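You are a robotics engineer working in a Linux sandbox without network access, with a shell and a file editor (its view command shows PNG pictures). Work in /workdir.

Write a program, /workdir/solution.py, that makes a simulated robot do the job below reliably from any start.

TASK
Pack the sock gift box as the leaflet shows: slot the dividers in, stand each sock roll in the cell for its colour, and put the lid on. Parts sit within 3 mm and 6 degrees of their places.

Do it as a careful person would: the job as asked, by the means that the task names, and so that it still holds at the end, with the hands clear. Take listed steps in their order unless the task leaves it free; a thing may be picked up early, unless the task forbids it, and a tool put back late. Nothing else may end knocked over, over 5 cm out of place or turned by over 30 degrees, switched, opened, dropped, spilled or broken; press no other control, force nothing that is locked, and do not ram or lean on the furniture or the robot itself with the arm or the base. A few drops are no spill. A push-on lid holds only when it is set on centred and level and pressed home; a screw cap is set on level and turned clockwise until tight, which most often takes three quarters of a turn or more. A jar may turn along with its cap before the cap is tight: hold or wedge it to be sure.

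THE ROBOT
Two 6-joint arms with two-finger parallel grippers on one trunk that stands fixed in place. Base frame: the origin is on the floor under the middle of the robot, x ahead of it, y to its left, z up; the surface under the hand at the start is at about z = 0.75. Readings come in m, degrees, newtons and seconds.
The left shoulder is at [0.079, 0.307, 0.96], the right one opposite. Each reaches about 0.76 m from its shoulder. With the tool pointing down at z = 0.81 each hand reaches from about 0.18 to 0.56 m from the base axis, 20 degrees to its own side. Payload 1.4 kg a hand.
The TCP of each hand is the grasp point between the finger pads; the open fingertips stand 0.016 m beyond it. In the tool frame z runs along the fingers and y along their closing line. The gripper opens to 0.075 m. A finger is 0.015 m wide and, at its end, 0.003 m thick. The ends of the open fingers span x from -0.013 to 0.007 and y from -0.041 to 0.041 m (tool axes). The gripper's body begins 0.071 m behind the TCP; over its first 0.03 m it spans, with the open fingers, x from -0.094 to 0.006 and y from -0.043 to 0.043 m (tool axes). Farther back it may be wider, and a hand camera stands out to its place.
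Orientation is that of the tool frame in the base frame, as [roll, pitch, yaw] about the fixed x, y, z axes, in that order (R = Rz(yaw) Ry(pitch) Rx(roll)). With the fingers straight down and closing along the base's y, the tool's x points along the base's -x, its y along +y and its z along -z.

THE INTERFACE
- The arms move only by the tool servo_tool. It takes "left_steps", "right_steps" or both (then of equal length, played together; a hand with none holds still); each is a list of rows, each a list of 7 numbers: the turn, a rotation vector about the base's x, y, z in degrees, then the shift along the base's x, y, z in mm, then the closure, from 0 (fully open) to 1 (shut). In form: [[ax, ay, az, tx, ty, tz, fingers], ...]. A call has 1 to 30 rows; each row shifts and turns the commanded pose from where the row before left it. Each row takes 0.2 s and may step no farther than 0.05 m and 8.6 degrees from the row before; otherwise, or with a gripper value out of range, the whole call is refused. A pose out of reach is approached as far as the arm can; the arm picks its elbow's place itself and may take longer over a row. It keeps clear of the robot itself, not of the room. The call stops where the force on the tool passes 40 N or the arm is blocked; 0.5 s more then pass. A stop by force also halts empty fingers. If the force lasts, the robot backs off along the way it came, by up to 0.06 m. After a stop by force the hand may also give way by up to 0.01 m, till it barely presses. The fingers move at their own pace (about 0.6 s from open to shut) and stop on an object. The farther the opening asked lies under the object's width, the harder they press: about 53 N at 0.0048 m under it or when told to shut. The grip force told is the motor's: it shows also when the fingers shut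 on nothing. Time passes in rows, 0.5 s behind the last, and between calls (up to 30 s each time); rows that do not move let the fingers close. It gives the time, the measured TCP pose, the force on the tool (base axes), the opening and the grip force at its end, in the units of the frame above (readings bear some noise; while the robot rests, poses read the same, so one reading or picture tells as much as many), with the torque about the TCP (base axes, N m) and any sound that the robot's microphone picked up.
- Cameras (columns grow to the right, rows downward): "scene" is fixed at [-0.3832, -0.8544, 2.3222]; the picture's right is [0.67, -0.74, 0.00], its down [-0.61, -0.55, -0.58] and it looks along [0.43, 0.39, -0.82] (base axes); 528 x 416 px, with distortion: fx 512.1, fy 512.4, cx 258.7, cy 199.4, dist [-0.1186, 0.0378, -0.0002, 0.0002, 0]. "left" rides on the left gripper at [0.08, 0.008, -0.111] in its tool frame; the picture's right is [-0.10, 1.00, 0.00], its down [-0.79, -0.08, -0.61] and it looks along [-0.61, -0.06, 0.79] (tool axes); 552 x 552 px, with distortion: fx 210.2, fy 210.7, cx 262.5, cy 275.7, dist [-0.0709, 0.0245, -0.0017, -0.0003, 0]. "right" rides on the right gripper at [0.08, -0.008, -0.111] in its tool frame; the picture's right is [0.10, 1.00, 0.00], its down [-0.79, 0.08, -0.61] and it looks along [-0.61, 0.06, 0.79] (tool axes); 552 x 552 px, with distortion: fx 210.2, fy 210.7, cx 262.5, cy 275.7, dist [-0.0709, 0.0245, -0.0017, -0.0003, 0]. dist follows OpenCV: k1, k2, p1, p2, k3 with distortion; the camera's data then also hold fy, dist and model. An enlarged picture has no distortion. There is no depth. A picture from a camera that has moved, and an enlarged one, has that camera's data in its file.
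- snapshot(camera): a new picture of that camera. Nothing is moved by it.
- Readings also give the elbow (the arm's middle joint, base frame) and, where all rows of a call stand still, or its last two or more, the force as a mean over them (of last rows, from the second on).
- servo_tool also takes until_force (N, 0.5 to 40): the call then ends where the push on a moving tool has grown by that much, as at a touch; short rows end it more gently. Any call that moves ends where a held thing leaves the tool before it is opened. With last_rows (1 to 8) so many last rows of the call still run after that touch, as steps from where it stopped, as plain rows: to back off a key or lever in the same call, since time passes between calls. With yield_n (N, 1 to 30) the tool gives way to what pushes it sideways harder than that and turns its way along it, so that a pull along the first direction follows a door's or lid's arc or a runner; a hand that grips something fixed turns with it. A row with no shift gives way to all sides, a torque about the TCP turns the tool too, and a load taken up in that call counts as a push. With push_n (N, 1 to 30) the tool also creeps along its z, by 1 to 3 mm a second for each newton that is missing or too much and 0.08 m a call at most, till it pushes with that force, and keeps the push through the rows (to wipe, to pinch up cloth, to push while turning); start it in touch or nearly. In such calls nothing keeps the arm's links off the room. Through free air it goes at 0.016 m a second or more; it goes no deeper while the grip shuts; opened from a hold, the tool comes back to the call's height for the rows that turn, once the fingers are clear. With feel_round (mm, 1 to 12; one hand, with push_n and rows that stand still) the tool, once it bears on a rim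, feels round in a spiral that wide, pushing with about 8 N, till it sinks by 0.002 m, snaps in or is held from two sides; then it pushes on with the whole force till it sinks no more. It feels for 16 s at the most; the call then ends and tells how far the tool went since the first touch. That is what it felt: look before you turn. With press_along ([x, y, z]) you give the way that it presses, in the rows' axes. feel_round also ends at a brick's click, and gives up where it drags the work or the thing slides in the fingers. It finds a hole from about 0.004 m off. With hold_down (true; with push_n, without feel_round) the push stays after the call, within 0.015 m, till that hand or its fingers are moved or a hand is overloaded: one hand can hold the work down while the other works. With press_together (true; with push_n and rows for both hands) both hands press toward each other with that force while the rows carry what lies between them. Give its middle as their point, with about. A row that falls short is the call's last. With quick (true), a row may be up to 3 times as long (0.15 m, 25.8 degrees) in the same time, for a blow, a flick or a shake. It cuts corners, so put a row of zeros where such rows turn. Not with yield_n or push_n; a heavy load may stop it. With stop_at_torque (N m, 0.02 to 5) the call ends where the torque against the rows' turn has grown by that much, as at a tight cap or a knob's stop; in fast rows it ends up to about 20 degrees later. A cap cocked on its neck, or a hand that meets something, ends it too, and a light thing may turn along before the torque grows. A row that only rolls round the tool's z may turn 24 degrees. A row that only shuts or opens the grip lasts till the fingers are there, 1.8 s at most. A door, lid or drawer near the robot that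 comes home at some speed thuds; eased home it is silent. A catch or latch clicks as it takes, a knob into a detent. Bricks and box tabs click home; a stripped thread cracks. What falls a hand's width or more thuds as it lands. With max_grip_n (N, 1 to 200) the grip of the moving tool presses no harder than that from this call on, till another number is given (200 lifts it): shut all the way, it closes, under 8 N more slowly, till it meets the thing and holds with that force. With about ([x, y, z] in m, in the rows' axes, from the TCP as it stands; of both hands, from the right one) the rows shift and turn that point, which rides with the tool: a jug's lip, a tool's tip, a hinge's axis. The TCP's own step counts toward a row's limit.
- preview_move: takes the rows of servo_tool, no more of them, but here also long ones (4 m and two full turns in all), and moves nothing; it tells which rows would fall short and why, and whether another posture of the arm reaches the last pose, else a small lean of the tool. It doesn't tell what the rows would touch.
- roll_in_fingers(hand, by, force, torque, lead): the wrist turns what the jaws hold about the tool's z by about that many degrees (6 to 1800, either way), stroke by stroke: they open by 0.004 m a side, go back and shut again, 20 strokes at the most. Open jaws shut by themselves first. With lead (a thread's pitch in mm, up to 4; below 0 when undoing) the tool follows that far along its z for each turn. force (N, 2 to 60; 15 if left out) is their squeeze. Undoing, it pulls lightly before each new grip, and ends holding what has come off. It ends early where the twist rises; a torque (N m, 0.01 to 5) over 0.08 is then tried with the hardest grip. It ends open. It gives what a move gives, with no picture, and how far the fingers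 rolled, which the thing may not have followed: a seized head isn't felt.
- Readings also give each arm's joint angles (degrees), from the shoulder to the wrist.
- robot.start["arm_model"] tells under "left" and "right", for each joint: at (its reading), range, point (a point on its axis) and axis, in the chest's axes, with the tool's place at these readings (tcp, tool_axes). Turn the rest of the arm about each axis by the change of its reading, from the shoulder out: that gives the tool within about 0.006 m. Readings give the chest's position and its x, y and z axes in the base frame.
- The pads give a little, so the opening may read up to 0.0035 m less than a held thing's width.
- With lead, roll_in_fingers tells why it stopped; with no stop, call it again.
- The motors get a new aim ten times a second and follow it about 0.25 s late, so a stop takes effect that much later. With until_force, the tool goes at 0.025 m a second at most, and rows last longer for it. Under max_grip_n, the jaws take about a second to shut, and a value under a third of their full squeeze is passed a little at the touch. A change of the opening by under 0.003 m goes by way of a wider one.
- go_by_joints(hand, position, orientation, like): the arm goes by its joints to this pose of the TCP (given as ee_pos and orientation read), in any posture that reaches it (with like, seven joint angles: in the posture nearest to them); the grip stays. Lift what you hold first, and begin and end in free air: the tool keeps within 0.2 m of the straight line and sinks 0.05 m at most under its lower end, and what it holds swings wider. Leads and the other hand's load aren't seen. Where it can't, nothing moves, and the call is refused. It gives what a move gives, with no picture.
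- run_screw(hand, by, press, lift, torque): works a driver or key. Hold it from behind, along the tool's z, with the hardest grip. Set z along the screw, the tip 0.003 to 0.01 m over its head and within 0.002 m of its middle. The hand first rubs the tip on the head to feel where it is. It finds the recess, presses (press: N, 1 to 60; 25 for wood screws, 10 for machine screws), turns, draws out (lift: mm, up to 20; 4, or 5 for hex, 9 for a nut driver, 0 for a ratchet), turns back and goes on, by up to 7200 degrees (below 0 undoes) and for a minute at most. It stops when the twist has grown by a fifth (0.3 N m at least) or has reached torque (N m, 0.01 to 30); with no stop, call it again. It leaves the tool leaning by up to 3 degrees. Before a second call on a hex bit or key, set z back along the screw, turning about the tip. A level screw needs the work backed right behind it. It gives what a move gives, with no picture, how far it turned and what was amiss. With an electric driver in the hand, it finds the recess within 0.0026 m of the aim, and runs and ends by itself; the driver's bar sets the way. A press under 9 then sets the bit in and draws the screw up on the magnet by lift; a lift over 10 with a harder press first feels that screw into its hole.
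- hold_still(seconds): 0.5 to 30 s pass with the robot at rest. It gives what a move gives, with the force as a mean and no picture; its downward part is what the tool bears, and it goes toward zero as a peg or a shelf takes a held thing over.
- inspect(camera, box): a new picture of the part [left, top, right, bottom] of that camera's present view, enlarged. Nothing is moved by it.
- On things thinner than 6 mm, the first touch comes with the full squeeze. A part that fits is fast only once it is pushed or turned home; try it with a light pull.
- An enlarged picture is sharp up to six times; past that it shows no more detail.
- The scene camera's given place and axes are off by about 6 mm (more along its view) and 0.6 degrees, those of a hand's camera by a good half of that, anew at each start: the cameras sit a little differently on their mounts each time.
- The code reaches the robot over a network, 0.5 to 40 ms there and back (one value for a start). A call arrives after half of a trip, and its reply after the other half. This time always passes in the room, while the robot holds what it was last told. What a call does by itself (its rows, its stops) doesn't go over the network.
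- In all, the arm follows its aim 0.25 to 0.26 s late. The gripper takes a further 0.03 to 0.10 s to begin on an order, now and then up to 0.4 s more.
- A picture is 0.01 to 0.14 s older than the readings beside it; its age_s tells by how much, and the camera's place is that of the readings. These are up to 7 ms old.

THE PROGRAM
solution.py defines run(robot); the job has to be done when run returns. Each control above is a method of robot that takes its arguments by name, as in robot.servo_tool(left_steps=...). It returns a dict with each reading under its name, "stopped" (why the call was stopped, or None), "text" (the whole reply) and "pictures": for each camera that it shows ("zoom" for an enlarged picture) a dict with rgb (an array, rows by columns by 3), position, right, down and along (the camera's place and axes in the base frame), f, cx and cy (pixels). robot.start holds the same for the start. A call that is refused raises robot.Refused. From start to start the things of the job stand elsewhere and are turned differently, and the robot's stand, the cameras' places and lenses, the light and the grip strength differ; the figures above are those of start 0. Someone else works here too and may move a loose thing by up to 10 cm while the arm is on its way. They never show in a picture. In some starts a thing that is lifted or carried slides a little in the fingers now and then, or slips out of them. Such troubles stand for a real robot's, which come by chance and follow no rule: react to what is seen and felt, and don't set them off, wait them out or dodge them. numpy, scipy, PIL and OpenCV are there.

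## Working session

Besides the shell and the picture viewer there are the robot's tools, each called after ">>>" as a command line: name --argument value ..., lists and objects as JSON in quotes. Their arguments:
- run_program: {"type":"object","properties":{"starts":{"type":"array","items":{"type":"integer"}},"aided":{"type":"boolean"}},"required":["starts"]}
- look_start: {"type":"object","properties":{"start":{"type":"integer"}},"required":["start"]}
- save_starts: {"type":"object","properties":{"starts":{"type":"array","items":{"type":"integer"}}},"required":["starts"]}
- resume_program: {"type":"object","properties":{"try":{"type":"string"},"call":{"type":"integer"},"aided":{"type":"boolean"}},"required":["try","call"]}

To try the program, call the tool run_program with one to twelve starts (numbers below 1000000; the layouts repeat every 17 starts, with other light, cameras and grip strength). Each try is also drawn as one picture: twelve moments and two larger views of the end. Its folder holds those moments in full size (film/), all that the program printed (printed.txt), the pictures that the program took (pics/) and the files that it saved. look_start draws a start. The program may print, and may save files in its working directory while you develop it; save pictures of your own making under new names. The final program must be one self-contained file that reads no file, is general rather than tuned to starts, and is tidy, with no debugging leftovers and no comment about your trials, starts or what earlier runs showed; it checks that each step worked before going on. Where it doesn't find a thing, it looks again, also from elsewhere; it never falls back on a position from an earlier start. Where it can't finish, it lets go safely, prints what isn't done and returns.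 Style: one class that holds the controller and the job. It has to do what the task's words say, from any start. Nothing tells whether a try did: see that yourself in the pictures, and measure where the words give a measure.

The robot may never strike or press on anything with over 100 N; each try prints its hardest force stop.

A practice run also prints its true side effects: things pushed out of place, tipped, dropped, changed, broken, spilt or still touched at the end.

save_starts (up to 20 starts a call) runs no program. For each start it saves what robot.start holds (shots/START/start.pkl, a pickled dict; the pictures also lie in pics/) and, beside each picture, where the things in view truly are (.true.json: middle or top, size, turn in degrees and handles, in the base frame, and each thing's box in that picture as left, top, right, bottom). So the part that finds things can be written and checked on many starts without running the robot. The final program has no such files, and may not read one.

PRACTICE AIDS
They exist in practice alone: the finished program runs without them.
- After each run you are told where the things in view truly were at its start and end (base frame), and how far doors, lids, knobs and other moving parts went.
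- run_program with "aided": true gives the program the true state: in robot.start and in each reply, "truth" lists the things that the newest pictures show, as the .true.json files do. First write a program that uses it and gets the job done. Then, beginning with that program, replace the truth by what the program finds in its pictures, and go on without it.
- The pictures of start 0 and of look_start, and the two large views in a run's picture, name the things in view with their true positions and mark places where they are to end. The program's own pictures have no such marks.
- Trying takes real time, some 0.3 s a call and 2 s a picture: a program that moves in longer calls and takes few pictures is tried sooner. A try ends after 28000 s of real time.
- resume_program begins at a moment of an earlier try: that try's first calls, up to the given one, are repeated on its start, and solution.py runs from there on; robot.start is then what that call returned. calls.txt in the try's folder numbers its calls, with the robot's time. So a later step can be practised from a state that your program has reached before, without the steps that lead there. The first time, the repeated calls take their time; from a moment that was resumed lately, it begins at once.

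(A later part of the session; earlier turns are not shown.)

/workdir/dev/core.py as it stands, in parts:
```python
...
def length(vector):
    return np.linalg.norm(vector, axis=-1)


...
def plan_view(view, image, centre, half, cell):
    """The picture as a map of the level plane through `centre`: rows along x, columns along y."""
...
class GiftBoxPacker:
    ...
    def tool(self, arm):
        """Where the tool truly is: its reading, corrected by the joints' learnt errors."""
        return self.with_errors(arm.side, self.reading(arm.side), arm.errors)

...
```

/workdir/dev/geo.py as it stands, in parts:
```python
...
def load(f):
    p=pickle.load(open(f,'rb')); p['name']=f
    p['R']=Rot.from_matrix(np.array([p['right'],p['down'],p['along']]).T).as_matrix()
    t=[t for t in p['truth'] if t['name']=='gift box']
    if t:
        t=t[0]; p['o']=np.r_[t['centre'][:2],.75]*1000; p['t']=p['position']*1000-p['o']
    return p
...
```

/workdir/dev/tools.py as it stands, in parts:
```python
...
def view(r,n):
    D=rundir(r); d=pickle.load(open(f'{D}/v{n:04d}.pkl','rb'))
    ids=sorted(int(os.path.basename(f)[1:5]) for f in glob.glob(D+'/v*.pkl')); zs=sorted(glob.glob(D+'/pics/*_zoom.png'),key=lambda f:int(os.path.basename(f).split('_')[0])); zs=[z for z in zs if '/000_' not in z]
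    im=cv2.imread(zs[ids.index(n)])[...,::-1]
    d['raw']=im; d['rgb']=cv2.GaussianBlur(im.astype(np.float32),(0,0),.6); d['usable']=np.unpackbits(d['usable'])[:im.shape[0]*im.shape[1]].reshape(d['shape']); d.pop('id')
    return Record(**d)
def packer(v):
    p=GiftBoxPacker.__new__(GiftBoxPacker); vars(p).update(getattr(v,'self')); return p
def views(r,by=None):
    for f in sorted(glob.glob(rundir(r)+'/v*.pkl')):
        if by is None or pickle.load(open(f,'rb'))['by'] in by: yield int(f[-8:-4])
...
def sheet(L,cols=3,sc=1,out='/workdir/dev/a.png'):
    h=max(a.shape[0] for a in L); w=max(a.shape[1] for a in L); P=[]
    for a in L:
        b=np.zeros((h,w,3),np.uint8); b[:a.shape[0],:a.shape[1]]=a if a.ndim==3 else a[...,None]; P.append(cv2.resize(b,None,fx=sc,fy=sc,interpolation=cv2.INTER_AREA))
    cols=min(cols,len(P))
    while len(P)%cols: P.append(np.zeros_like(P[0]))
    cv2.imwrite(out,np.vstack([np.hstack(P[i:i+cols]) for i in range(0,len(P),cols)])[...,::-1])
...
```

```bash
cd /workdir && cat dev/src/3_motion.py dev/src/4_sight.py
```

```text
class GiftBoxPacker:
    """The controller of both arms and the packing job."""

    def __init__(self, robot):
        self.robot = robot
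        self.state = robot.start
        self.arms = {side: self.new_arm(side) for side in ("left", "right")}
        self.left, self.right = self.arms["left"], self.arms["right"]
        self.box = None
        # The doubt about the left and the right joints' errors and the box's x, y and heading.
        self.doubt = np.diag(np.square([2.0, 2.0, 2.0, 2.5, 2.0, 2.5] * 2 + [200, 200, 60]))
        self.dividers_in = []
        self.loose_dividers = []
        self.rolls = []
        self.lid = None

    # ------------------------------------------------------------- the arms

    def new_arm(self, side):
        reading = self.reading(side)
        camera = self.camera_pose(self.robot.start["pictures"][side])
        return Record(side=side, command=reading, width=JAW, mount=inverse(reading) @ camera,
                      errors=np.zeros(6), sighted=False, load=None)

    def reading(self, side):
        pose = frame(np.array(self.state[side + "_ee_pos"]) * 1000)
        angles = self.state[side + "_orientation"]
        pose[:3, :3] = Rotation.from_euler("xyz", angles, degrees=True).as_matrix()
        return pose

    def opening(self, arm):
        return 1000 * self.state[arm.side + "_opening"]

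    def tool(self, arm):
        """Where the tool truly is: its reading, corrected by the joints' learnt errors."""
        return self.with_errors(arm.side, self.reading(arm.side), arm.errors)

    @staticmethod
    def with_errors(side, pose, errors):
        joints = joint_angles(side, pose)
        return pose @ inverse(tool_pose(side, joints)) @ tool_pose(side, joints + errors)

    @staticmethod
    def slack(arm, *poses):
        """How far the joints stay from their limits in all of these poses."""
        joints = np.array([joint_angles(arm.side, pose) for pose in poses])
        read = joints - arm.errors
        return min((read - JOINT_LOW).min(), (JOINT_HIGH - read).min(),
                   (joints[:, 2].min() - JOINT_LOW[2]) / 3)

    def drive(self, arm, commands, stride=30.0, rest=1, **options):
        """Pass through commanded poses in as few calls as can be. False if a call was stopped."""
        closure = float(np.clip(1 - arm.width / JAW, 0, 1))
        rows = []
        for command in commands:
            change = difference(arm.command, command)
            count = int(max(length(change[:3]) / stride, length(change[3:]) / 8.0)) + 1
            rows += [[*(np.roll(change, 3) / count).tolist(), closure]] * count
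            arm.command = command
        rows += [[0.0] * 6 + [closure]] * rest
        for first in range(0, len(rows), 30):
            steps = {arm.side + "_steps": rows[first:first + 30]}
            self.state = self.robot.servo_tool(**steps, **options)
            if self.state["stopped"]:
                arm.command = self.reading(arm.side)
                return False
        return True

    def play(self, arm, goals, **options):
        """Pass through true tool poses."""
        return self.drive(arm, [self.with_errors(arm.side, goal, -arm.errors) for goal in goals], **options)

    def nudge(self, arm, change, **options):
        return self.drive(arm, [moved(arm.command, np.asarray(change, float))], **options)

    def steer(self, arm, miss, step):
        """One step against a miss. The command creeps on until it overcomes the joints' friction."""
        change = 0.8 * miss
        change[2] = np.clip(miss[2], -step, step)
        return self.nudge(arm, change, stride=12.0)

    def lift(self, arm, height, stride=10.0):
        """Rise straight up; the command leads by what the joints' friction takes."""
        lag = self.reading(arm.side)[2, 3] - arm.command[2, 3]
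        return self.nudge(arm, (0, 0, height + lag + 4, 0, 0, 0), stride=stride)

    def bears(self, arm, force=3.0):
        """Whether the tool, or what it holds, rests on something."""
        lag = self.reading(arm.side)[2, 3] - arm.command[2, 3]
        return lag > 9 + 1.5 * force or lag > 2 and self.state[arm.side + "_force"][2] > force

    def settle(self, arm, goal, within=0.7, step=12.0):
        """Steer to a pose by the readings. False if the tool comes to bear on something first."""
        for _ in range(5 + int(abs(goal[2, 3] - self.tool(arm)[2, 3]) / step)):
            miss = difference(self.tool(arm), goal)
            if max(length(miss[:2]), abs(miss[2]) / 2, length(miss[3:])) < within:
                break
            if not self.steer(arm, miss, step) or self.bears(arm):
                return False
        return True

    def wiggle(self, arm, radius, twist=0.0, sink=0.0):
        """Circle while sinking, so that what catches on a chamfer slides down it."""
        angles = np.radians(np.arange(0, 900, 60))
        spiral = np.c_[radius * np.cos(angles), radius * np.sin(angles), -sink * (angles / 9).clip(0, 1),
                       np.outer(np.sin(1.5 * angles), (0, 0, twist))]
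        self.drive(arm, [*(moved(arm.command, change) for change in spiral), raised(arm.command, -sink)])

    def travel(self, arm, goal, height):
        """Rise to `height` above the table, swing about the arm's base to the goal and come down to it."""
        ends = [raised(pose, max(0.0, TABLE + height - pose[2, 3])) for pose in (self.tool(arm), goal)]
        swings = [bearing(arm.side, pose[:, 3]) for pose in ends]
        outward = [inverse(upright(arm_base(arm.side), swing)) @ pose for swing, pose in zip(swings, ends)]
        leans = [inverse(upright(pose[:3, 3], heading_of(pose))) @ pose for pose in outward]
        first, last = (np.r_[swing, pose[:3, 3], heading_of(pose)] for swing, pose in zip(swings, outward))
        change = difference(*ends)
        count = int(max(length(change[:3]) / 38, length(change[3:]) / 7.5, abs(last[4] - first[4]) / 12)) + 1
        path = []
        for share in np.arange(count + 1) / count:
            swing, *at, heading = first + share * (last - first)
            path.append(upright(arm_base(arm.side), swing) @ upright(at, heading)
                        @ moved(leans[0], share * difference(*leans)))
        return self.play(arm, [*path, goal], stride=46.0)

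    def set_jaws(self, arm, width, force=200):
        rest = 1 + int(abs(width - self.opening(arm)) / 25) + 3 * (width == 0)
        arm.width = width
        self.drive(arm, [], rest=rest, max_grip_n=force)

    def let_go(self, arm, width, rise):
        """Ease the push, open the jaws and rise."""
        self.drive(arm, [self.reading(arm.side)], rest=0)
        self.set_jaws(arm, width)
        arm.load = None
        self.lift(arm, rise)

    def lookout(self, arm, x, y, height, tilt=0.0, heading=None):
        """The nearest reachable pose to one with the tool over (x, y)."""
        at = np.array([x, y, TABLE + height])
        heading = bearing(arm.side, at) if heading is None else heading
        inward = np.r_[(arm_base(arm.side) - at)[:2], 0]
        for step in range(60):
            pose = hand_frame(at + inward * step / 120, heading, min(tilt + 1.5 * step, max(tilt, 35)))
            if self.slack(arm, pose) > 6:
                break
        return pose

    def park(self, arm):
        """Move an arm out to its own side, clear of the other arm and the work."""
        at = (250, 1.7 * arm_base(arm.side)[1], TABLE + 200)
        if length(self.tool(arm)[:3, 3] - at) > 30:
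            self.travel(arm, hand_frame(at, 0, 0), 130)

    # ----------------------------------------------------------- the cameras

    @staticmethod
    def camera_pose(picture):
        pose = frame(np.array(picture["position"]) * 1000)
        axes = np.array([picture["right"], picture["down"], picture["along"]]).T
        pose[:3, :3] = Rotation.from_matrix(axes).as_matrix()
        return pose

    def look(self, arm, points, margin=18):
        """An enlarged picture around these points, by an arm's camera or (None) the scene camera."""
        camera = arm.side if arm else "scene"
        lens = self.robot.start["pictures"][camera]
        pose = self.tool(arm) @ arm.mount if arm else self.camera_pose(lens)
        seen = carry(inverse(pose), points)
        flat = np.clip(seen[:, :2] / np.maximum(seen[:, 2:], 10), -1.6, 1.6)
        square = (flat ** 2).sum(axis=1, keepdims=True)
        k1, k2 = lens.get("dist", (0, 0))[:2]
        pixels = flat * (1 + k1 * square + k2 * square ** 2) * lens["f"] + (lens["cx"], lens["cy"])
        size = np.array(lens["rgb"].shape[1::-1])
        low = np.clip(pixels.min(axis=0) - margin, 0, size - 60)
        high = np.clip(pixels.max(axis=0) + margin, low + 60, size)
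        reply = self.robot.inspect(camera=camera, box=[int(v) for v in (*low, *high)])
        picture = reply["pictures"]["zoom"]
        rgb = cv2.GaussianBlur(np.asarray(picture["rgb"], np.float32), (0, 0), 0.6)
        usable = np.zeros(rgb.shape[:2], np.uint8)
        usable[3:-3, 3:-3] = 1
        view = Record(rgb=rgb, usable=usable, pose=pose, focal=picture["f"],
                      centre=np.array([picture["cx"], picture["cy"]]))
        if arm:
            view = masked(view, [carry(self.tool(arm), part) for part in self.hand_solids(arm)])
        return view

    def hand_solids(self, arm):
        """The fingers and the gripper's body, a little enlarged, in the tool's frame."""
        half = self.opening(arm) / 2
        sections = (((9, -5, 18, 5), (9, -35, -12, 9)), ((9, -35, -12, 9), (9, -96, -52, 38)))
        solids = [[(x, s * (half + y), z) for front, back, z, thick in section
                   for x in (front, back) for y in (-1.5, thick)]
                  for section in sections for s in (-1, 1)]
        return solids + [list(product((9, -96), (-half - 40, half + 40), (-52, -140)))]

    def calibrate_mount(self, arm):
        """Find where the camera sits on the hand from the open fingers in its picture."""
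        self.set_jaws(arm, JAW)
        tool = self.tool(arm)
        model = partial(finger_edges, opening=self.opening(arm))
        view = self.look(arm, carry(tool, model(None)[:, :3]), margin=14)
        view.usable[3:-3, 3:-3] = 1
        image = 60 * np.log(view.rgb.max(axis=2).clip(0, 120) + 20)
        shifts = np.array(list(product((-5, -2.5, 0, 2.5, 5), (-5, 0, 5), (0,)))) @ view.pose[:3, :3].T
        fingers = max((fit(view, image, model, tool, (4, 4, 4, 0.05, 0.05, 0.2), (8, 5, 3, 2.5),
                           start=frame(shift) @ tool) for shift in shifts), key=lambda f: f.count)
        if fingers.count < 44:
            return False
        arm.mount = inverse(fingers.pose) @ view.pose
        return True

    def watch(self, arm, x, y, distance=300.0):
        """Take the camera to where it has a place on the table in clear view beside the fingers."""
        self.make_way(arm)
        for tilt in range(5, 61, 5):
            aim = hand_frame((x, y, TABLE + 30), bearing(arm.side, (x, y)) / 2, tilt)
            pose = aim @ frame((0.16 * distance - 80, 0, 111 - distance))
            if self.slack(arm, pose) > 6:
                break
        arm.width = 0
        self.travel(arm, pose, 130)

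    def surveys(self, arm, about):
        """Views of an arm's half of the table from one place after another, the nearest to `about` first."""
        side = np.sign(arm_base(arm.side)[1])
        stops = sorted(product((450, 600, 330), side * np.array([420, 130])),
                       key=lambda stop: length(np.subtract(stop, about[:2])))
        for distance, (x, y) in product((310, 240), stops):
            self.watch(arm, x, y, distance)
            yield self.look(arm, carry(self.tool(arm) @ arm.mount, [(-85, -125, 100), (85, 35, 100)]), 0)

    def make_way(self, arm):
        self.park(self.left if arm is self.right else self.right)

    # --------------------------------------------------------------- the box

    def fit_box(self, view, start, spread, reaches=(6, 4, 3, 2)):
        """Fit the box, with what is in it, to a view."""
        tops = [carry(start @ roll.cell.place, roll_solid(RIM - FLOOR - 2, 3.0))
                for roll in self.rolls if roll.cell]
        model = partial(box_edges, dividers=self.dividers_in)
        return fit(masked(view, tops), whiteness(view), model, start, spread, reaches)

    def spot_box(self, view, guess, spread, span, turns):
        """The box's pose in a view, within `span` of a guess; None if it isn't there."""
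        image = whiteness(view)
        if span > 20:
            starts = [fit(view, image, box_outline, pose, spread, (16, 12, 8, 5)).pose for _, pose in
                      search(view, image, box_outline, guess, span, turns, 3.0, blur=1.3, keep=4)]
        else:
            model = partial(box_edges, dividers=self.dividers_in)
            starts = [guess, fit(view, image, box_outline, guess, spread, (12, 8, 5)).pose,
                      search(view, image, model, guess, span, turns, 1.0, blur=1.2)[0][1]]
        best = max((self.fit_box(view, start, spread) for start in starts), key=lambda f: f.count * f.support)
        self.note("box", offset(guess, best.pose), best.support, best.count)
        return best.pose if best.support > 0.6 and best.count > 55 else None

    def look_at_box(self, arm, box, beyond):
        view = self.look(arm, carry(box, block(np.add(BOX_RIM, beyond), SHOULDER, RIM)), margin=10)
        return masked(view, [carry(self.tool(arm), arm.load)] if arm.load is not None else [])

    def sight_box(self, arm):
        """Look at the box from where the hand is. Its pose as this arm has to aim for it, or None."""
        spread = (8, 8, 4, 1.5, 1.5, 3) if arm.sighted else (15, 15, 10, 4, 4, 5)
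        for span, turns in ((12, (-2, 0, 2)), (130, range(-32, 33, 4)))[not arm.sighted:]:
            found = self.spot_box(self.look_at_box(arm, self.box, span / 2), self.box, spread, span, turns)
            if found is not None:
                seen = inverse(self.tool(arm)) @ found
                self.learn(arm, found)
                return self.tool(arm) @ seen
        return None

    def track_box(self, arm, box):
        """The box's pose after a small step of the hand; None if it has been moved meanwhile."""
        found = self.fit_box(self.look_at_box(arm, box, 4), box, (4, 4, 3, 1, 1, 1.5), (9, 6, 4, 3, 2))
        change = offset(box, found.pose)
        self.note("track", change, found.support, found.count)
        if found.support < 0.7 or found.count < 50 or length(change[:2]) > 6:
            return None
        return found.pose

    def learn(self, arm, seen):
        """Update the joints' errors and the box's place: the box stands level on the table."""
        joints = joint_angles(arm.side, self.tool(arm))
        grasp = inverse(tool_pose(arm.side, joints)) @ seen
        first = 0 if arm is self.left else 6
        slopes = np.zeros((6, 15))
        slopes[(0, 1, 5), (12, 13, 14)] = -1
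        for k, unit in enumerate(np.eye(6)):
            slopes[:, first + k] = difference(seen, tool_pose(arm.side, joints + 0.1 * unit) @ grasp) / 0.1
        miss = difference(seen, self.box)
        strayed = length(miss[:2]) + 2 * abs(miss[5]) > (10 if arm.sighted else 60)
        doubt = self.doubt + np.diag(np.square([0.06] * 12 + ([200, 200, 60] if strayed else [1, 1, 0.4])))
        noise = np.diag(np.square((2, 2, 1.5, 0.4, 0.4, 0.7)))
        gain = doubt @ slopes.T @ np.linalg.inv(slopes @ doubt @ slopes.T + noise)
        left, right, (x, y, turn) = np.split(gain @ miss, (6, 12))
        self.left.errors, self.right.errors = self.left.errors + left, self.right.errors + right
        self.box = moved(self.box, np.array([x, y, 0, 0, 0, turn]))
        self.doubt = doubt - gain @ slopes @ doubt
        arm.sighted = True

    def view_box(self, arm, height=130.0, heading=None, tilt=8.0):
        """Go over the box and look at it; if it isn't there, search the table for it."""
        self.make_way(arm)
        for _ in range(3):
            self.travel(arm, self.lookout(arm, *self.box[:2, 3], height, tilt, heading), height)
            box = self.sight_box(arm)
            if box is not None:
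                return box
            if arm.load is None:
                self.find_box()
            height += 25
        raise RuntimeError("the box can't be seen")

    def find_box(self):
        known = self.box is not None
        for view in self.surveys(self.right, self.box[:, 3] if known else (450, 0)):
            guess = upright((450, np.clip(view.pose[1, 3], -200, 200), TABLE),
                            heading_of(self.box) if known else 0)
            found = self.spot_box(view, guess, (15, 15, 10, 4, 4, 5), 330, range(-88, 89, 4))
            if found is not None:
                self.box = upright((*found[:2, 3], TABLE), heading_of(found))
                self.doubt[12:, 12:] += np.diag(np.square((200, 200, 60)))
                return
        raise RuntimeError("the box wasn't found")

    def calibrate(self, arm):
        """Learn an arm's camera mount and joint errors from several views of the box."""
        self.make_way(arm)
        ahead = bearing(arm.side, self.box[:, 3])
        for back, aside in ((50, 0), (90, 30), (10, -30), (130, 0), (60, 150)):
            x, y, _ = carry(upright(self.box[:3, 3], ahead), (-back, aside, 0))
            self.travel(arm, self.lookout(arm, x, y, 110), 110)
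            if self.calibrate_mount(arm):
                break
        else:
            raise RuntimeError(f"the {arm.side} camera can't make out its fingers")
        for height, turn, tilt in ((150, 0, 5), (110, 0, 20), (120, 45, 5)):
            self.view_box(arm, height, ahead + turn, tilt)

    def reach_box(self, arm, aim, height):
        """Travel to a tool pose given in the box's frame, until the box is found where it was expected."""
        for _ in range(6):
            self.travel(arm, self.box @ aim, height)
            box = self.sight_box(arm)
            if box is None:
                self.view_box(arm)
            elif length(offset(box @ aim, self.tool(arm))) < 14:
                return box
        raise RuntimeError("the box doesn't stay in its place")

    def guide(self, arm, box, aim, lined_up, step):
        """Steer to a tool pose given in the box's frame, with a picture after each step.

        Ends when `lined_up` is content with the miss, told in the box's axes, or when
        the tool bears on something. Gives the box's pose, or None if the box got away.
        """
        for _ in range(14):
            miss = difference(inverse(box) @ self.tool(arm), aim)
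            self.note("guide", miss)
            if lined_up(miss) or self.bears(arm):
                break
            self.steer(arm, difference(self.tool(arm), box @ aim), step)
            box = self.track_box(arm, box)
            if box is None:
                break
        return box
```

```bash
cd /workdir && cat dev/src/5_div.py dev/src/9_run.py dev/wrap.py dev/build.sh dev/tools.py dev/lg dev/ed.py
```

```text
    # ---------------------------------------------------------- the dividers

    def find_dividers(self, size):
        """Survey the table until a standing divider of this size is known."""
        for view in self.surveys(self.right, self.box[:2, 3] - (0, 300)):
            view = masked(view, [carry(self.box, block(BOX_OUTER, 0, RIM))])
            found = spot_dividers(view, upright((450, -380, TRAY), 90), (270, 330), np.arange(-30, 31, 1.0), 30)
            self.loose_dividers = [divider for divider in found if divider.whole]
            self.note("dividers", *[(d.size, d.pose[:2, 3], round(d.merit, 2), d.whole) for d in found])
            if any(divider.size == size for divider in self.loose_dividers):
                return
        raise RuntimeError("no standing divider of the needed length was found")

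    def plan_divider(self, arm, divider, place):
        """The grip, and the ways round for taking and placing, that suit the arm best."""
        shift = -7.0 if divider.size == SHORT else -20.0
        plans = []
        for tilt, take, put in product(range(5, 41, 5), (0, 180), (0, 180)):
            grip = hand_frame((shift, 0, DIVIDER_HEIGHT - 3 - 0.15 * tilt), 0, tilt)
            source = divider.pose @ upright((0, 0, 0), take)
            target = place @ upright((0, 0, 0), put)
            slack = self.slack(arm, source @ grip, raised(source @ grip, 35),
                               self.box @ target @ grip, raised(self.box @ target @ grip, 55))
            merit = min(slack, 7) + 0.02 * slack - 0.06 * abs(tilt - 10)
            plans.append(Record(merit=merit, size=divider.size, grip=grip, source=source, place=target))
        return max(plans, key=lambda plan: plan.merit)

    def take_divider(self, arm, plan):
        """Line the jaws up over a standing divider, grip it and lift it. Its pose in the hand, or None."""
        pose = plan.source
        arm.width = 30
        self.travel(arm, raised(pose @ plan.grip, 40), 100)
        for attempt in range(6):
            view = self.look(arm, carry(pose, block((plan.size / 2 + 30, 20), 30, DIVIDER_HEIGHT)), 8)
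            found = spot_dividers(view, pose, 16, np.arange(-4, 4.1, 0.5), 2)
            self.note("hover", *[(d.size, offset(pose, d.pose), round(d.merit, 2)) for d in found])
            if not found or found[0].size != plan.size:
                return None
            still = length(offset(pose, found[0].pose)[:2]) < 3
            pose = found[0].pose
            if attempt and still:
                break
            self.settle(arm, raised(pose @ plan.grip, 27), 1.5)
        if not self.settle(arm, pose @ plan.grip):
            return None
        along, _, up, _, pitch, _ = offset(inverse(plan.grip), inverse(self.tool(arm)) @ pose)
        self.set_jaws(arm, 7)
        self.set_jaws(arm, 0)
        self.lift(arm, 20, stride=8.0)
        if not 0.8 < self.opening(arm) < 5:
            self.set_jaws(arm, 30)
            return None
        held = inverse(plan.grip) @ frame((along, 0, up), (0, pitch, 0))
        return self.held_divider(arm, plan.size, held, (1, 0.4, 0.1, 0.05, 0.1, 0.5))

    def held_divider(self, arm, size, held, spread):
        """Measure the divider in the hand from the half of it that the camera sees."""
        tool = self.tool(arm)
        view = self.look(arm, carry(tool @ held, block((size / 4 + 12, 12), 0, DIVIDER_HEIGHT) - (size / 4, 0, 0)))
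        image, model = whiteness(view), partial(divider_edges, size=size)
        line = fit(view, image, model, tool @ held, (0.1, *spread[1:]), (7, 5, 3, 2))
        pose = slide_divider(view, image, size, line.pose, 12, pull=0.012).pose
        self.note("held", offset(tool @ held, pose), line.support, line.count)
        held = inverse(tool) @ pose if line.support > 0.4 else held
        arm.load = carry(held, block((size / 2 + 2, 3.5), -2, DIVIDER_HEIGHT + 1))
        return held

    def insert_divider(self, arm, size, held, place):
        """Bring the held divider over its grooves and slide it down them. False if it was lost."""
        clear = RIM - FLOOR

        def lined_up(miss):
            along, across, _ = miss[:3] @ place[:3, :3]
            at_ends = abs(across) + abs(np.radians(miss[5])) * size / 2
            return at_ends < 1.0 and abs(along) < 1.0 and length(miss[3:5]) < 1.0 and miss[2] > -2

        for along, across in ((0, 0), (0, 0), (2, 0), (-2, 0), (0, 1.3), (0, -1.3), (4, 0), (-4, 0),
                              (2, 1.5), (-2, -1.5), (2, -1.5), (-2, 1.5)):
            box = self.reach_box(arm, raised(place, clear + 18) @ inverse(held), 100)
            if self.opening(arm) < 0.8:
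                return False
            slid = self.held_divider(arm, size, held, (1, 0.04, 3, 0.05, 5, 0.04))
            held = slid if length(offset(held, slid)) > 2 else held
            aim = place @ frame((along, across, 0)) @ inverse(held)
            box = self.guide(arm, box, raised(aim, clear + 3), lined_up, 8.0)
            if box is not None and self.slide_home(arm, box @ aim):
                return True
            self.lift(arm, 25)
        raise RuntimeError("a divider would not go into its grooves")

    def slide_home(self, arm, goal):
        """Push the held part down to a tool pose, easing it over what it catches on. True once it is there."""
        self.wiggle(arm, 2.2, 0.5, sink=14)
        for _ in range(3):
            self.note("entered", difference(self.tool(arm), goal), self.bears(arm))
            if self.bears(arm):
                before = self.tool(arm)[2, 3]
                self.wiggle(arm, 3.5, 1.0)
                if before - self.tool(arm)[2, 3] < 3:
                    return False
            self.settle(arm, raised(goal, -9), step=7.0)
            self.note("slid", difference(self.tool(arm), goal))
            if self.tool(arm)[2, 3] - goal[2, 3] < 7:
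                return True
        return False

    def check_divider(self, arm, size, place):
        """How far each end of a slotted divider stands above its place; None if it isn't in its grooves."""
        tool = self.tool(arm)
        sides = [moved(raised(tool, 25), np.r_[s * 85 * tool[:3, 1], 0, 0, 0]) for s in (-1, 1)]
        self.travel(arm, max(sides, key=lambda pose: min(self.slack(arm, pose), 8)
                             - length(pose[:2, 3] - self.box[:2, 3]) / 50), 100)
        box = self.sight_box(arm)
        box = self.view_box(arm) if box is None else box
        view = self.look(arm, carry(box @ place, block((size / 2, 10), 20, DIVIDER_HEIGHT + 10)))
        found = fit(view, whiteness(view), partial(divider_edges, size=size), box @ place,
                    (0.5, 0.2, 4, 0.05, 2, 0.1), (6, 4, 2))
        self.note("seated", offset(box @ place, found.pose), found.support, found.count)
        if found.support < 0.35:
            return None
        return carry(inverse(box @ place) @ found.pose, [(-size / 2, 0, 0), (size / 2, 0, 0)])[:, 2]

    def slot_divider(self, size, axis, line):
        arm = self.right
        place = upright((0, line, FLOOR)) if axis == 0 else upright((line, 0, FLOOR), 90)
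        for _ in range(5):
            if not any(divider.size == size for divider in self.loose_dividers):
                self.find_dividers(size)
            divider = max((d for d in self.loose_dividers if d.size == size), key=lambda d: d.merit)
            self.loose_dividers = [d for d in self.loose_dividers if d is not divider]
            plan = self.plan_divider(arm, divider, place)
            self.note("plan", plan.merit, 180 - lean_of(plan.grip), heading_of(plan.source), heading_of(plan.place))
            held = self.take_divider(arm, plan)
            if held is None:
                self.loose_dividers = []
            elif self.insert_divider(arm, size, held, plan.place):
                self.let_go(arm, 24, 35)
                if self.check_divider(arm, size, plan.place) is None:
                    break
                self.dividers_in.append((axis, line))
                return
            arm.load = None
        raise RuntimeError("a divider would not go in")

    # --------------------------------------------------------------- the job

    def note(self, *words):
        pass

    def pack(self):
        self.find_box()
        self.calibrate(self.right)
        self.calibrate(self.left)
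        self.make_way(self.right)
        for line in grid_lines(2)[::-1]:
            self.slot_divider(LONG, 1, line)
        for line in grid_lines(3)[[1, 2, 0]]:
            self.slot_divider(SHORT, 0, line)
        self.view_box(self.right)


def run(robot):
    GiftBoxPacker(robot).pack()
"""dev wrapper: logs to log.txt, saves every view (v###.pkl) and the packer's state (s###.pkl) for resume"""
import sys, pickle, traceback, os, numpy as np, cv2, time, types
import core
from core import *
np.set_printoptions(precision=1,suppress=True,linewidth=200)
LOG=None
def log(*a):
    print(*map(fmt,a),file=LOG,flush=True)
def fmt(x): return str(round(float(x),2)) if isinstance(x,(float,np.floating)) else '('+' '.join(map(fmt,x))+')' if isinstance(x,tuple) else str(x)
def short(t): return f"{t['name'].replace(' sock roll','').replace(' divider','')} {[round(c*1000) for c in t['centre']]} y{t['yaw']:.0f} t{t['tilt']}"
class Spy:
    def __init__(s,robot): s.r=robot; s.start=robot.start; s.Refused=robot.Refused; s.n=0; s.seen=set(); s.truth=None; s.clock=0
    def __getattr__(s,name):
        def call(**kw):
            r=getattr(s.r,name)(**kw); s.n+=1
            if name=='servo_tool':
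                h='left' if 'left_steps' in kw else 'right'; s.clock=r['clock']; rows=np.array(kw[h+'_steps'])
                known=('left_','right_','chest','clock','left joints','right joints')
                extra=[l for l in r['text'].split('\n') if not l.startswith(known)]
                log(f'  #{s.n} t{r["clock"]} {h[0]} n{len(rows)} d',rows[:,3:6].sum(0),'at',np.array(r[h+'_ee_pos'])*1000,'F',r[h+'_force'],'op',r[h+'_opening']*1000,'g',r[h+'_grip_force'],*(['STOP',r['stopped']] if r['stopped'] else []),*(['TEXT']+extra if extra else []))
            if r.get('truth'):
                s.truth=r['truth']; new=[short(t) for t in r['truth'] if short(t) not in s.seen]; s.seen|=set(new)
                if new: log(f'  #{s.n} TRUE','; '.join(new))
            return r
        return call
_fit=core.fit; FITS=[]
def fit2(view,image,model,prior,spread,*a,**k):
    r=_fit(view,image,model,prior,spread,*a,**k)
    if hasattr(view,'id'):
        px,_,vis=trace(view,r.pose,model(eye_in(view,r.pose)))
        with open(f'v{view.id:04d}.fits','ab') as f: pickle.dump((getattr(model,'func',model).__name__,px[vis].astype(np.float32),r.support,r.count),f)
    return r
core.fit=fit2
class Dev(core.GiftBoxPacker):
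    def note(s,*a): log(f'#{s.robot.n}',*a)
    def look(s,arm,*a,**k):
        v=super().look(arm,*a,**k); v.id=s.robot.n
        d={**vars(v),'rgb':None,'usable':np.packbits(v.usable),'shape':v.usable.shape,'truth':s.robot.truth,'by':sys._getframe(1).f_code.co_name,'side':arm and arm.side,'self':s.snap()}
        pickle.dump(d,open(f'v{v.id:04d}.pkl','wb')); log(f'  #{v.id} look',d['by'],d['side'],'f',round(v.focal)); return v
    def snap(s): return {k:({a:b for a,b in v.items() if a not in('pictures','text','arm_model')} if k=='state' else v) for k,v in vars(s).items() if k!='robot'}
def traced(name):
    def f(s,*a,**k):
        log(f'#{s.robot.n} >>',name,*[getattr(x,'side',None) or getattr(x,'colour',None) or (x if np.isscalar(x) else '.') for x in a])
        pickle.dump(s.snap(),open(f's{s.robot.n:04d}.pkl','wb'))
        return getattr(core.GiftBoxPacker,name)(s,*a,**k)
    return f
for n in dir(core.GiftBoxPacker):
    if n.split('_')[0] in('slot','find','take','insert','calibrate','fill','put','close','press','check','rescue','reseat','stand'): setattr(Dev,n,traced(n))
def run(robot,body=None,state=None):
    global LOG
    LOG=open('log.txt','w'); t=time.time(); spy=Spy(robot)
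    if state:
        d=os.path.dirname(state); spy.start={**pickle.load(open(d+'/start.pkl','rb')),**{k:v for k,v in robot.start.items() if k!='pictures'}}
    pickle.dump(spy.start,open('start.pkl','wb'))
    p=Dev(spy)
    if state: vars(p).update(pickle.load(open(state,'rb')))
    try: (body or Dev.pack)(p)
    except Exception: log(traceback.format_exc()); print(traceback.format_exc()[-300:])
    log('END',spy.n,'calls',spy.clock,'s; real',round(time.time()-t))
cd /workdir/dev; cat $(LC_ALL=C ls src/*.py) > core.py; python3 -m pyflakes core.py 2>/dev/null; python3 -c "import core"
printf 'import sys; sys.path.insert(0,"/workdir/dev")\nfrom wrap import run\n' > ../solution.py; date
import pickle,glob,os,sys,cv2,numpy as np
from core import *
np.set_printoptions(precision=2,suppress=True,linewidth=200)
def rundir(r): return glob.glob(f'/workdir/runs/{r}')[0] if glob.glob(f'/workdir/runs/{r}') else glob.glob(f'/workdir/runs/{r}*')[0]
def view(r,n):
    D=rundir(r); d=pickle.load(open(f'{D}/v{n:04d}.pkl','rb'))
    ids=sorted(int(os.path.basename(f)[1:5]) for f in glob.glob(D+'/v*.pkl')); zs=sorted(glob.glob(D+'/pics/*_zoom.png'),key=lambda f:int(os.path.basename(f).split('_')[0])); zs=[z for z in zs if '/000_' not in z]
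    im=cv2.imread(zs[ids.index(n)])[...,::-1]
    d['raw']=im; d['rgb']=cv2.GaussianBlur(im.astype(np.float32),(0,0),.6); d['usable']=np.unpackbits(d['usable'])[:im.shape[0]*im.shape[1]].reshape(d['shape']); d.pop('id')
    return Record(**d)
def packer(v):
    p=GiftBoxPacker.__new__(GiftBoxPacker); vars(p).update(getattr(v,'self')); return p
def views(r,by=None):
    for f in sorted(glob.glob(rundir(r)+'/v*.pkl')):
        if by is None or pickle.load(open(f,'rb'))['by'] in by: yield int(f[-8:-4])
def dots(im,px,c=(255,0,0)):
    for u in px: cv2.circle(im,tuple(np.clip(np.rint(u*16),-1e6,1e6).astype(int)),14,c,-1,cv2.LINE_AA,4)
def sheet(L,cols=3,sc=1,out='/workdir/dev/a.png'):
    h=max(a.shape[0] for a in L); w=max(a.shape[1] for a in L); P=[]
    for a in L:
        b=np.zeros((h,w,3),np.uint8); b[:a.shape[0],:a.shape[1]]=a if a.ndim==3 else a[...,None]; P.append(cv2.resize(b,None,fx=sc,fy=sc,interpolation=cv2.INTER_AREA))
    cols=min(cols,len(P))
    while len(P)%cols: P.append(np.zeros_like(P[0]))
    cv2.imwrite(out,np.vstack([np.hstack(P[i:i+cols]) for i in range(0,len(P),cols)])[...,::-1])
if __name__=='__main__':  # tools.py run cols scale n n n : views with their best fits
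    r=sys.argv[1]; L=[]
    for n in map(int,sys.argv[4:]):
        v=view(r,n); im=v.raw.copy(); F=[]
        if os.path.exists(f'{rundir(r)}/v{n:04d}.fits'):
            with open(f'{rundir(r)}/v{n:04d}.fits','rb') as f:
                while f.peek(1): F.append(pickle.load(f))
        cv2.drawContours(im,cv2.findContours(v.usable,cv2.RETR_LIST,cv2.CHAIN_APPROX_SIMPLE)[0],-1,(0,120,255),1); txt=f'{n} {v.by}'
        for k,name in enumerate(sorted({f[0] for f in F}-{'box_outline'})):
            G=sorted([f for f in F if f[0]==name],key=lambda f:-f[2]*f[3])
            for g in (G[:1] if name[:3] in('box','fin','lid') else G): dots(im,g[1],[(255,0,0),(255,0,255),(0,255,255)][k%3])
            txt+=f' {name[:3]} {G[0][2]:.2f}/{G[0][3]}'
        cv2.putText(im,txt,(4,20),0,.65,(0,0,0),4); cv2.putText(im,txt,(4,20),0,.65,(255,255,0),1); L.append(im)
    sheet(L,int(sys.argv[2]),float(sys.argv[3]))
#!/usr/bin/env python3
# lg RUN [from to] [-v]: compact log (notes only; -v: moves and truth too)
import sys,re,glob
a=[x for x in sys.argv[1:] if x[0]!='-']; v='-v' in sys.argv; t='-t' in sys.argv
D=(glob.glob(f'/workdir/runs/{a[0]}') or glob.glob(f'/workdir/runs/{a[0]}*'))[0]; lo,hi=(int(a[1]),int(a[2])) if len(a)>1 else (0,1e9); n=0
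for l in open(D+'/log.txt'):
    m=re.match(r'\s*#(\d+)',l)
    if m: n=int(m[1])
    if not lo<=n<=hi or ' look ' in l: continue
    if l[0]==' ' and m and not(v or 'STOP' in l or 'TEXT' in l or (t and 'TRUE' in l)): continue
    if re.match(r'#\d+ (box|track|guide) ',l) and not(v or '-g' in sys.argv): continue
    l=re.sub(r' doubt.*','',l)
    print(re.sub(r'\s+',' ',l).replace('[ ','[').replace(' ]',']').replace(', ',',')[:230])
class F:
    """with F('5_div') as f: f.rep(a,b); f.between(a,b,new)"""
    def __init__(s,n): s.p=f'/workdir/dev/src/{n}.py'
    def __enter__(s): s.s=open(s.p).read(); return s
    def __exit__(s,t,*a):
        if t is None: open(s.p,'w').write(s.s)
    def rep(s,a,b):
        assert s.s.count(a)==1,(s.s.count(a),a); s.s=s.s.replace(a,b)
    def between(s,a,b,new):
        i=s.s.index(a); j=s.s.index(b,i+1) if b else len(s.s); s.s=s.s[:i]+new+s.s[j:]
```

View /workdir/start0/pics/000_scene.png

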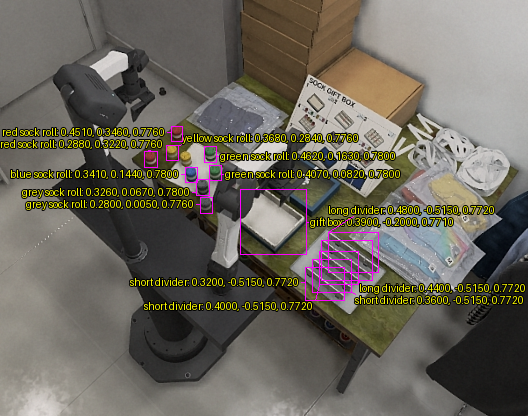

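```bash
cd /workdir && ls runs shots; cat solution.py; cd dev; python3 -c "
from tools import *
for r in ['011_start2','011_start5','011_start7','011_start13']:
    print(r,[(n,view(r,n).by) for n in views(r,['tiles','roll','lid','bow'])])
"
```

```text
runs:
002_start1
003_start8
004_start8
005_start0
005_start13
005_start14
005_start3
005_start5
005_start7
006_start8
007_start0
007_start13
007_start5
007_start8
008_start0
008_start5
008_start8
009_start0
009_start8
010_start0
010_start13
010_start5
010_start8
011_start13
011_start2
011_start5
011_start7

shots:
0
1
10
11
12
13
14
15
16
2
3
4
5
6
7
8
9
import sys; sys.path.insert(0,"/workdir/dev")
import wrap, pickle
from core import *
def tiles(p,arm):
    for x,y in ((370,330),(400,100),(640,100)):
        p.watch(arm,x,y,310)
        for dx,dy in product((-70,70),(-110,110)): p.look(arm,block((110,130),50,56)+(x+dx,y+dy,TABLE),0)
def roll(p,arm,at): p.look(arm,roll_solid(0,14)+at,0)
def lid(p,arm,at): p.look(arm,block((95,120),0,60)+at,0)
def bow(p,arm,at): p.look(arm,block((35,35),35,70)+at,0)
def body(p):
    T=[t for t in p.robot.start['truth'] if 'roll' in t['name']]
    try: p.pack()
    except RuntimeError as e: print(e)
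    tiles(p,p.left); arm=p.left
    T.sort(key=lambda t:length(np.array(t['centre'][:2])-(.42,.25)))
    for t in T[:3]:
        at=np.array(t['centre'])*1000-(0,0,26); arm.width=70
        for tilt,h in ((0,40),(20,30),(40,35),(55,70)):
            p.travel(arm,hand_frame(at+(0,0,52+h),bearing('left',at),tilt),110); roll(p,arm,at)
    at=carry(p.box,(205,0,0))
    for arm in (p.left,p.right):
        for d in (330,250): p.watch(arm,*at[:2],d); lid(p,arm,at)
    arm.width=75
    for back,h in ((80,130),(30,130),(0,110)):
        p.travel(arm,p.lookout(arm,at[0]-back,at[1],h,40),110); lid(p,arm,at); bow(p,arm,at)
def run(robot): wrap.run(robot,body)
011_start2 [(58, 'tiles'), (59, 'tiles'), (60, 'tiles'), (61, 'tiles'), (64, 'tiles'), (65, 'tiles'), (66, 'tiles'), (67, 'tiles'), (70, 'tiles'), (71, 'tiles'), (72, 'tiles'), (73, 'tiles'), (75, 'roll'), (77, 'roll'), (79, 'roll'), (81, 'roll'), (83, 'roll'), (85, 'roll'), (87, 'roll'), (89, 'roll'), (91, 'roll'), (93, 'roll'), (95, 'roll'), (97, 'roll'), (100, 'lid'), (103, 'lid'), (106, 'lid'), (109, 'lid'), (112, 'lid'), (113, 'bow'), (116, 'lid'), (117, 'bow'), (120, 'lid'), (121, 'bow')]
011_start5 [(225, 'tiles'), (226, 'tiles'), (227, 'tiles'), (228, 'tiles'), (230, 'tiles'), (231, 'tiles'), (232, 'tiles'), (233, 'tiles'), (235, 'tiles'), (236, 'tiles'), (237, 'tiles'), (238, 'tiles'), (240, 'roll'), (242, 'roll'), (244, 'roll'), (246, 'roll'), (248, 'roll'), (250, 'roll'), (252, 'roll'), (254, 'roll'), (256, 'roll'), (258, 'roll'), (260, 'roll'), (262, 'roll'), (264, 'lid'), (266, 'lid'), (269, 'lid'), (271, 'lid'), (273, 'lid'), (274, 'bow'), (276, 'lid'), (277, 'bow'), (279, 'lid'), (280, 'bow')]
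011_start7 [(285, 'tiles'), (286, 'tiles'), (287, 'tiles'), (288, 'tiles'), (290, 'tiles'), (291, 'tiles'), (292, 'tiles'), (293, 'tiles'), (295, 'tiles'), (296, 'tiles'), (297, 'tiles'), (298, 'tiles'), (300, 'roll'), (302, 'roll'), (304, 'roll'), (306, 'roll'), (308, 'roll'), (310, 'roll'), (312, 'roll'), (314, 'roll'), (316, 'roll'), (318, 'roll'), (320, 'roll'), (322, 'roll'), (324, 'lid'), (326, 'lid'), (329, 'lid'), (331, 'lid'), (333, 'lid'), (334, 'bow'), (336, 'lid'), (337, 'bow'), (339, 'lid'), (340, 'bow')]
011_start13 [(127, 'tiles'), (128, 'tiles'), (129, 'tiles'), (130, 'tiles'), (132, 'tiles'), (133, 'tiles'), (134, 'tiles'), (135, 'tiles'), (137, 'tiles'), (138, 'tiles'), (139, 'tiles'), (140, 'tiles'), (142, 'roll'), (144, 'roll'), (146, 'roll'), (148, 'roll'), (150, 'roll'), (152, 'roll'), (154, 'roll'), (156, 'roll'), (158, 'roll'), (160, 'roll'), (162, 'roll'), (164, 'roll'), (166, 'lid'), (168, 'lid'), (172, 'lid'), (174, 'lid'), (176, 'lid'), (177, 'bow'), (179, 'lid'), (180, 'bow'), (182, 'lid'), (183, 'bow')]
```

```bash
cd /workdir/dev && rm -f a.png && python3 tools.py 011_start7 4 0.6 300 302 304 306 308 310 312 314 316 318 320 322
```

```text
(no output)
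```

View /workdir/dev/a.png

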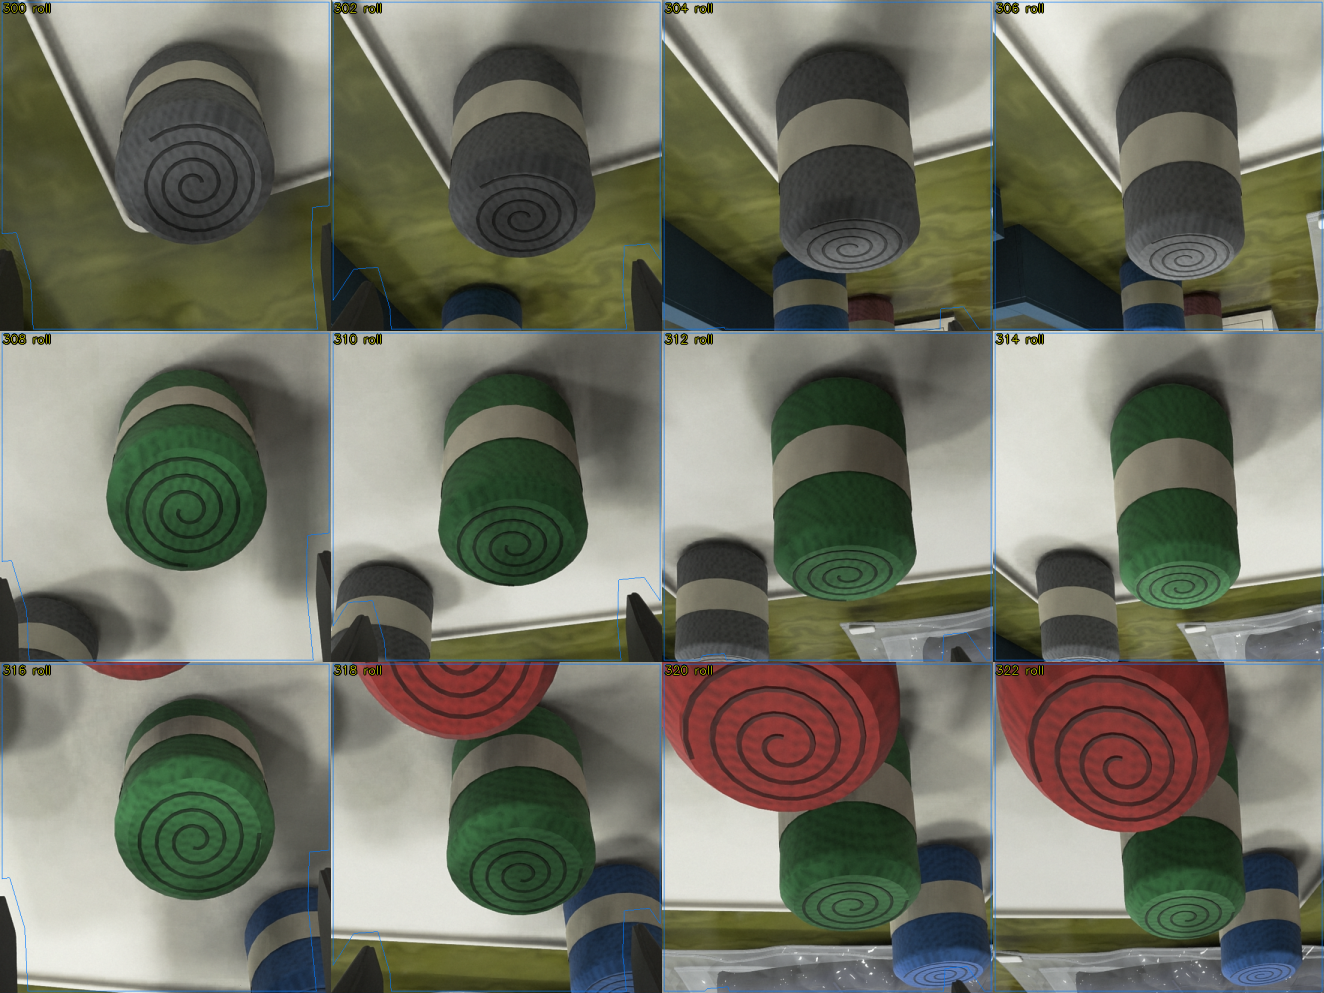

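```bash
cd /workdir/dev && rm -f a.png && python3 tools.py 011_start7 4 0.6 324 326 329 331 333 334 336 337 339 340 285 292
```

```text
(no output)
```

View /workdir/dev/a.png

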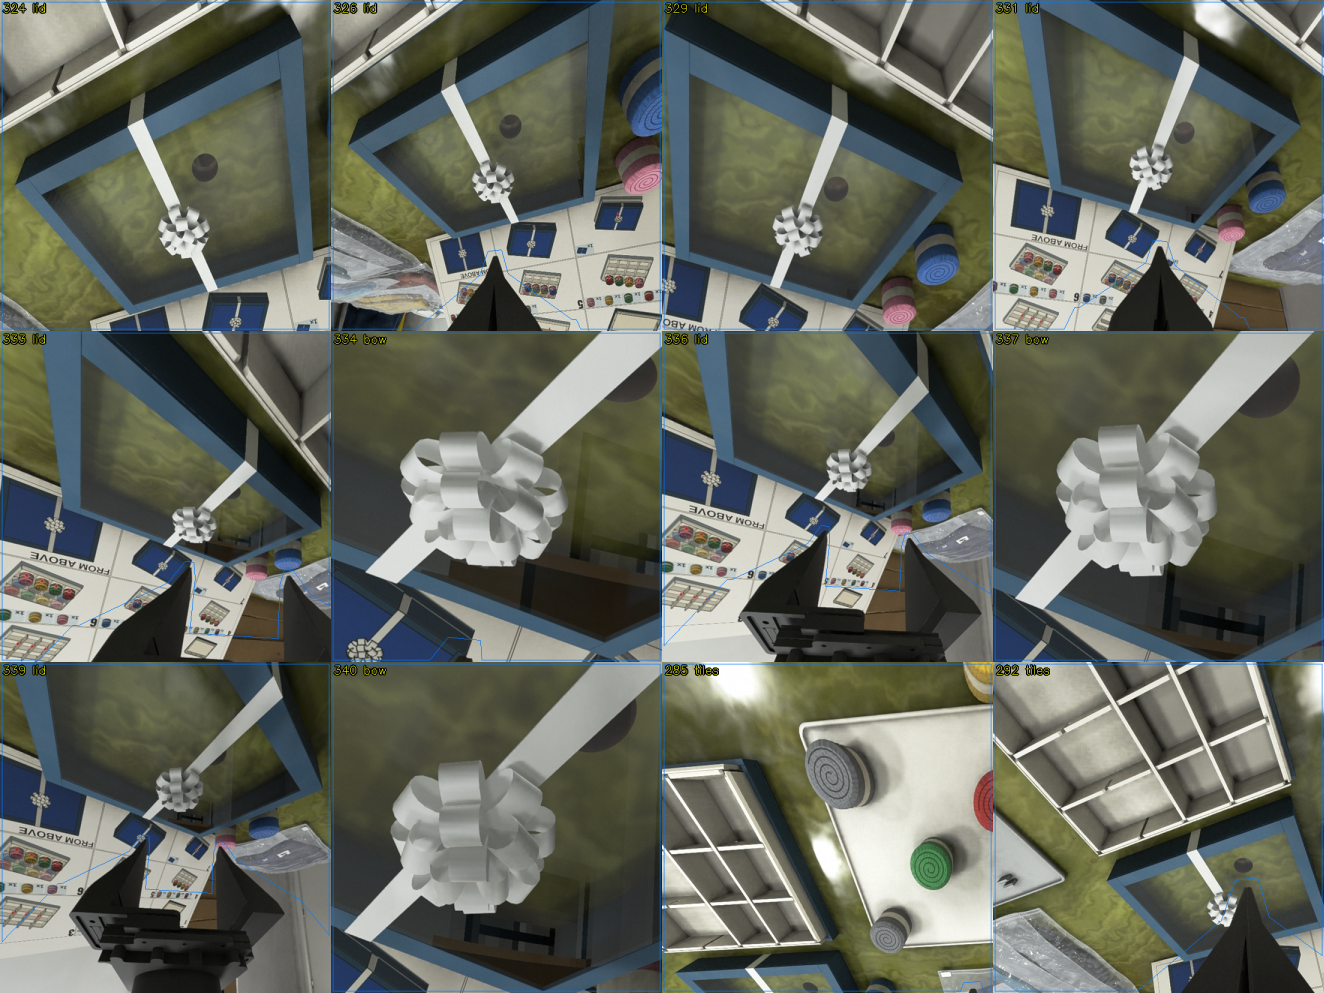

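```bash
cd /workdir/dev && cat > t.py <<'EOF'
from tools import *
import json
v=view('011_start7',308); print([t for t in v.truth if 'roll' in t['name']][0])
S=set()
for k in range(17):
    for f in glob.glob(f'/workdir/shots/{k}/pics/*.true.json'):
        d=json.load(open(f)); d=d if isinstance(d,list) else d.get('things',d)
        for t in d: S.add((t['name'].split()[-1],tuple(t['size'])))
print(S)
L=[]
for r,n in (('011_start7',300),('011_start7',308),('011_start7',316),('011_start5',240),('011_start5',248),('011_start5',256),('011_start13',142),('011_start13',150)):
    v=view(r,n); p=packer(v); T=p.tool(p.left)
    t=min([t for t in v.truth if 'roll' in t['name']],key=lambda t:length(np.array(t['centre'][:2])*1000-T[:2,3]))
    c=np.array(t['centre'])*1000+(0,0,26)
    im,_=plan_view(v,v.raw,c,(160,160),0.2); L.append(im); print(t['name'],c,t['yaw'],t['tilt'])
sheet(L,4,1)
EOF
rm -f a.png; python3 t.py
```

```text
{'name': 'pink sock roll', 'centre': [0.61, 0.164, 0.776], 'size': [0.042, 0.042, 0.052], 'yaw': -169.0, 'tilt': 0, 'foot_top_z': [0.75, 0.802]}
{('divider', (0.158, 0.003, 0.036)), ('divider', (0.209, 0.003, 0.036)), ('box', (0.224, 0.173, 0.042)), ('roll', (0.042, 0.042, 0.052))}
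grey sock roll [421. 213. 806.] 95.0 0
green sock roll [350. 281. 806.] -117.0 0
green sock roll [361. 369. 806.] -4.0 0
grey sock roll [471. 213. 806.] 95.0 0
blue sock roll [400. 349. 806.] 58.0 0
grey sock roll [319. 150. 802.] 83.0 0
red sock roll [429. 199. 806.] -154.0 0
red sock roll [497. 251. 806.] -108.0 0
```

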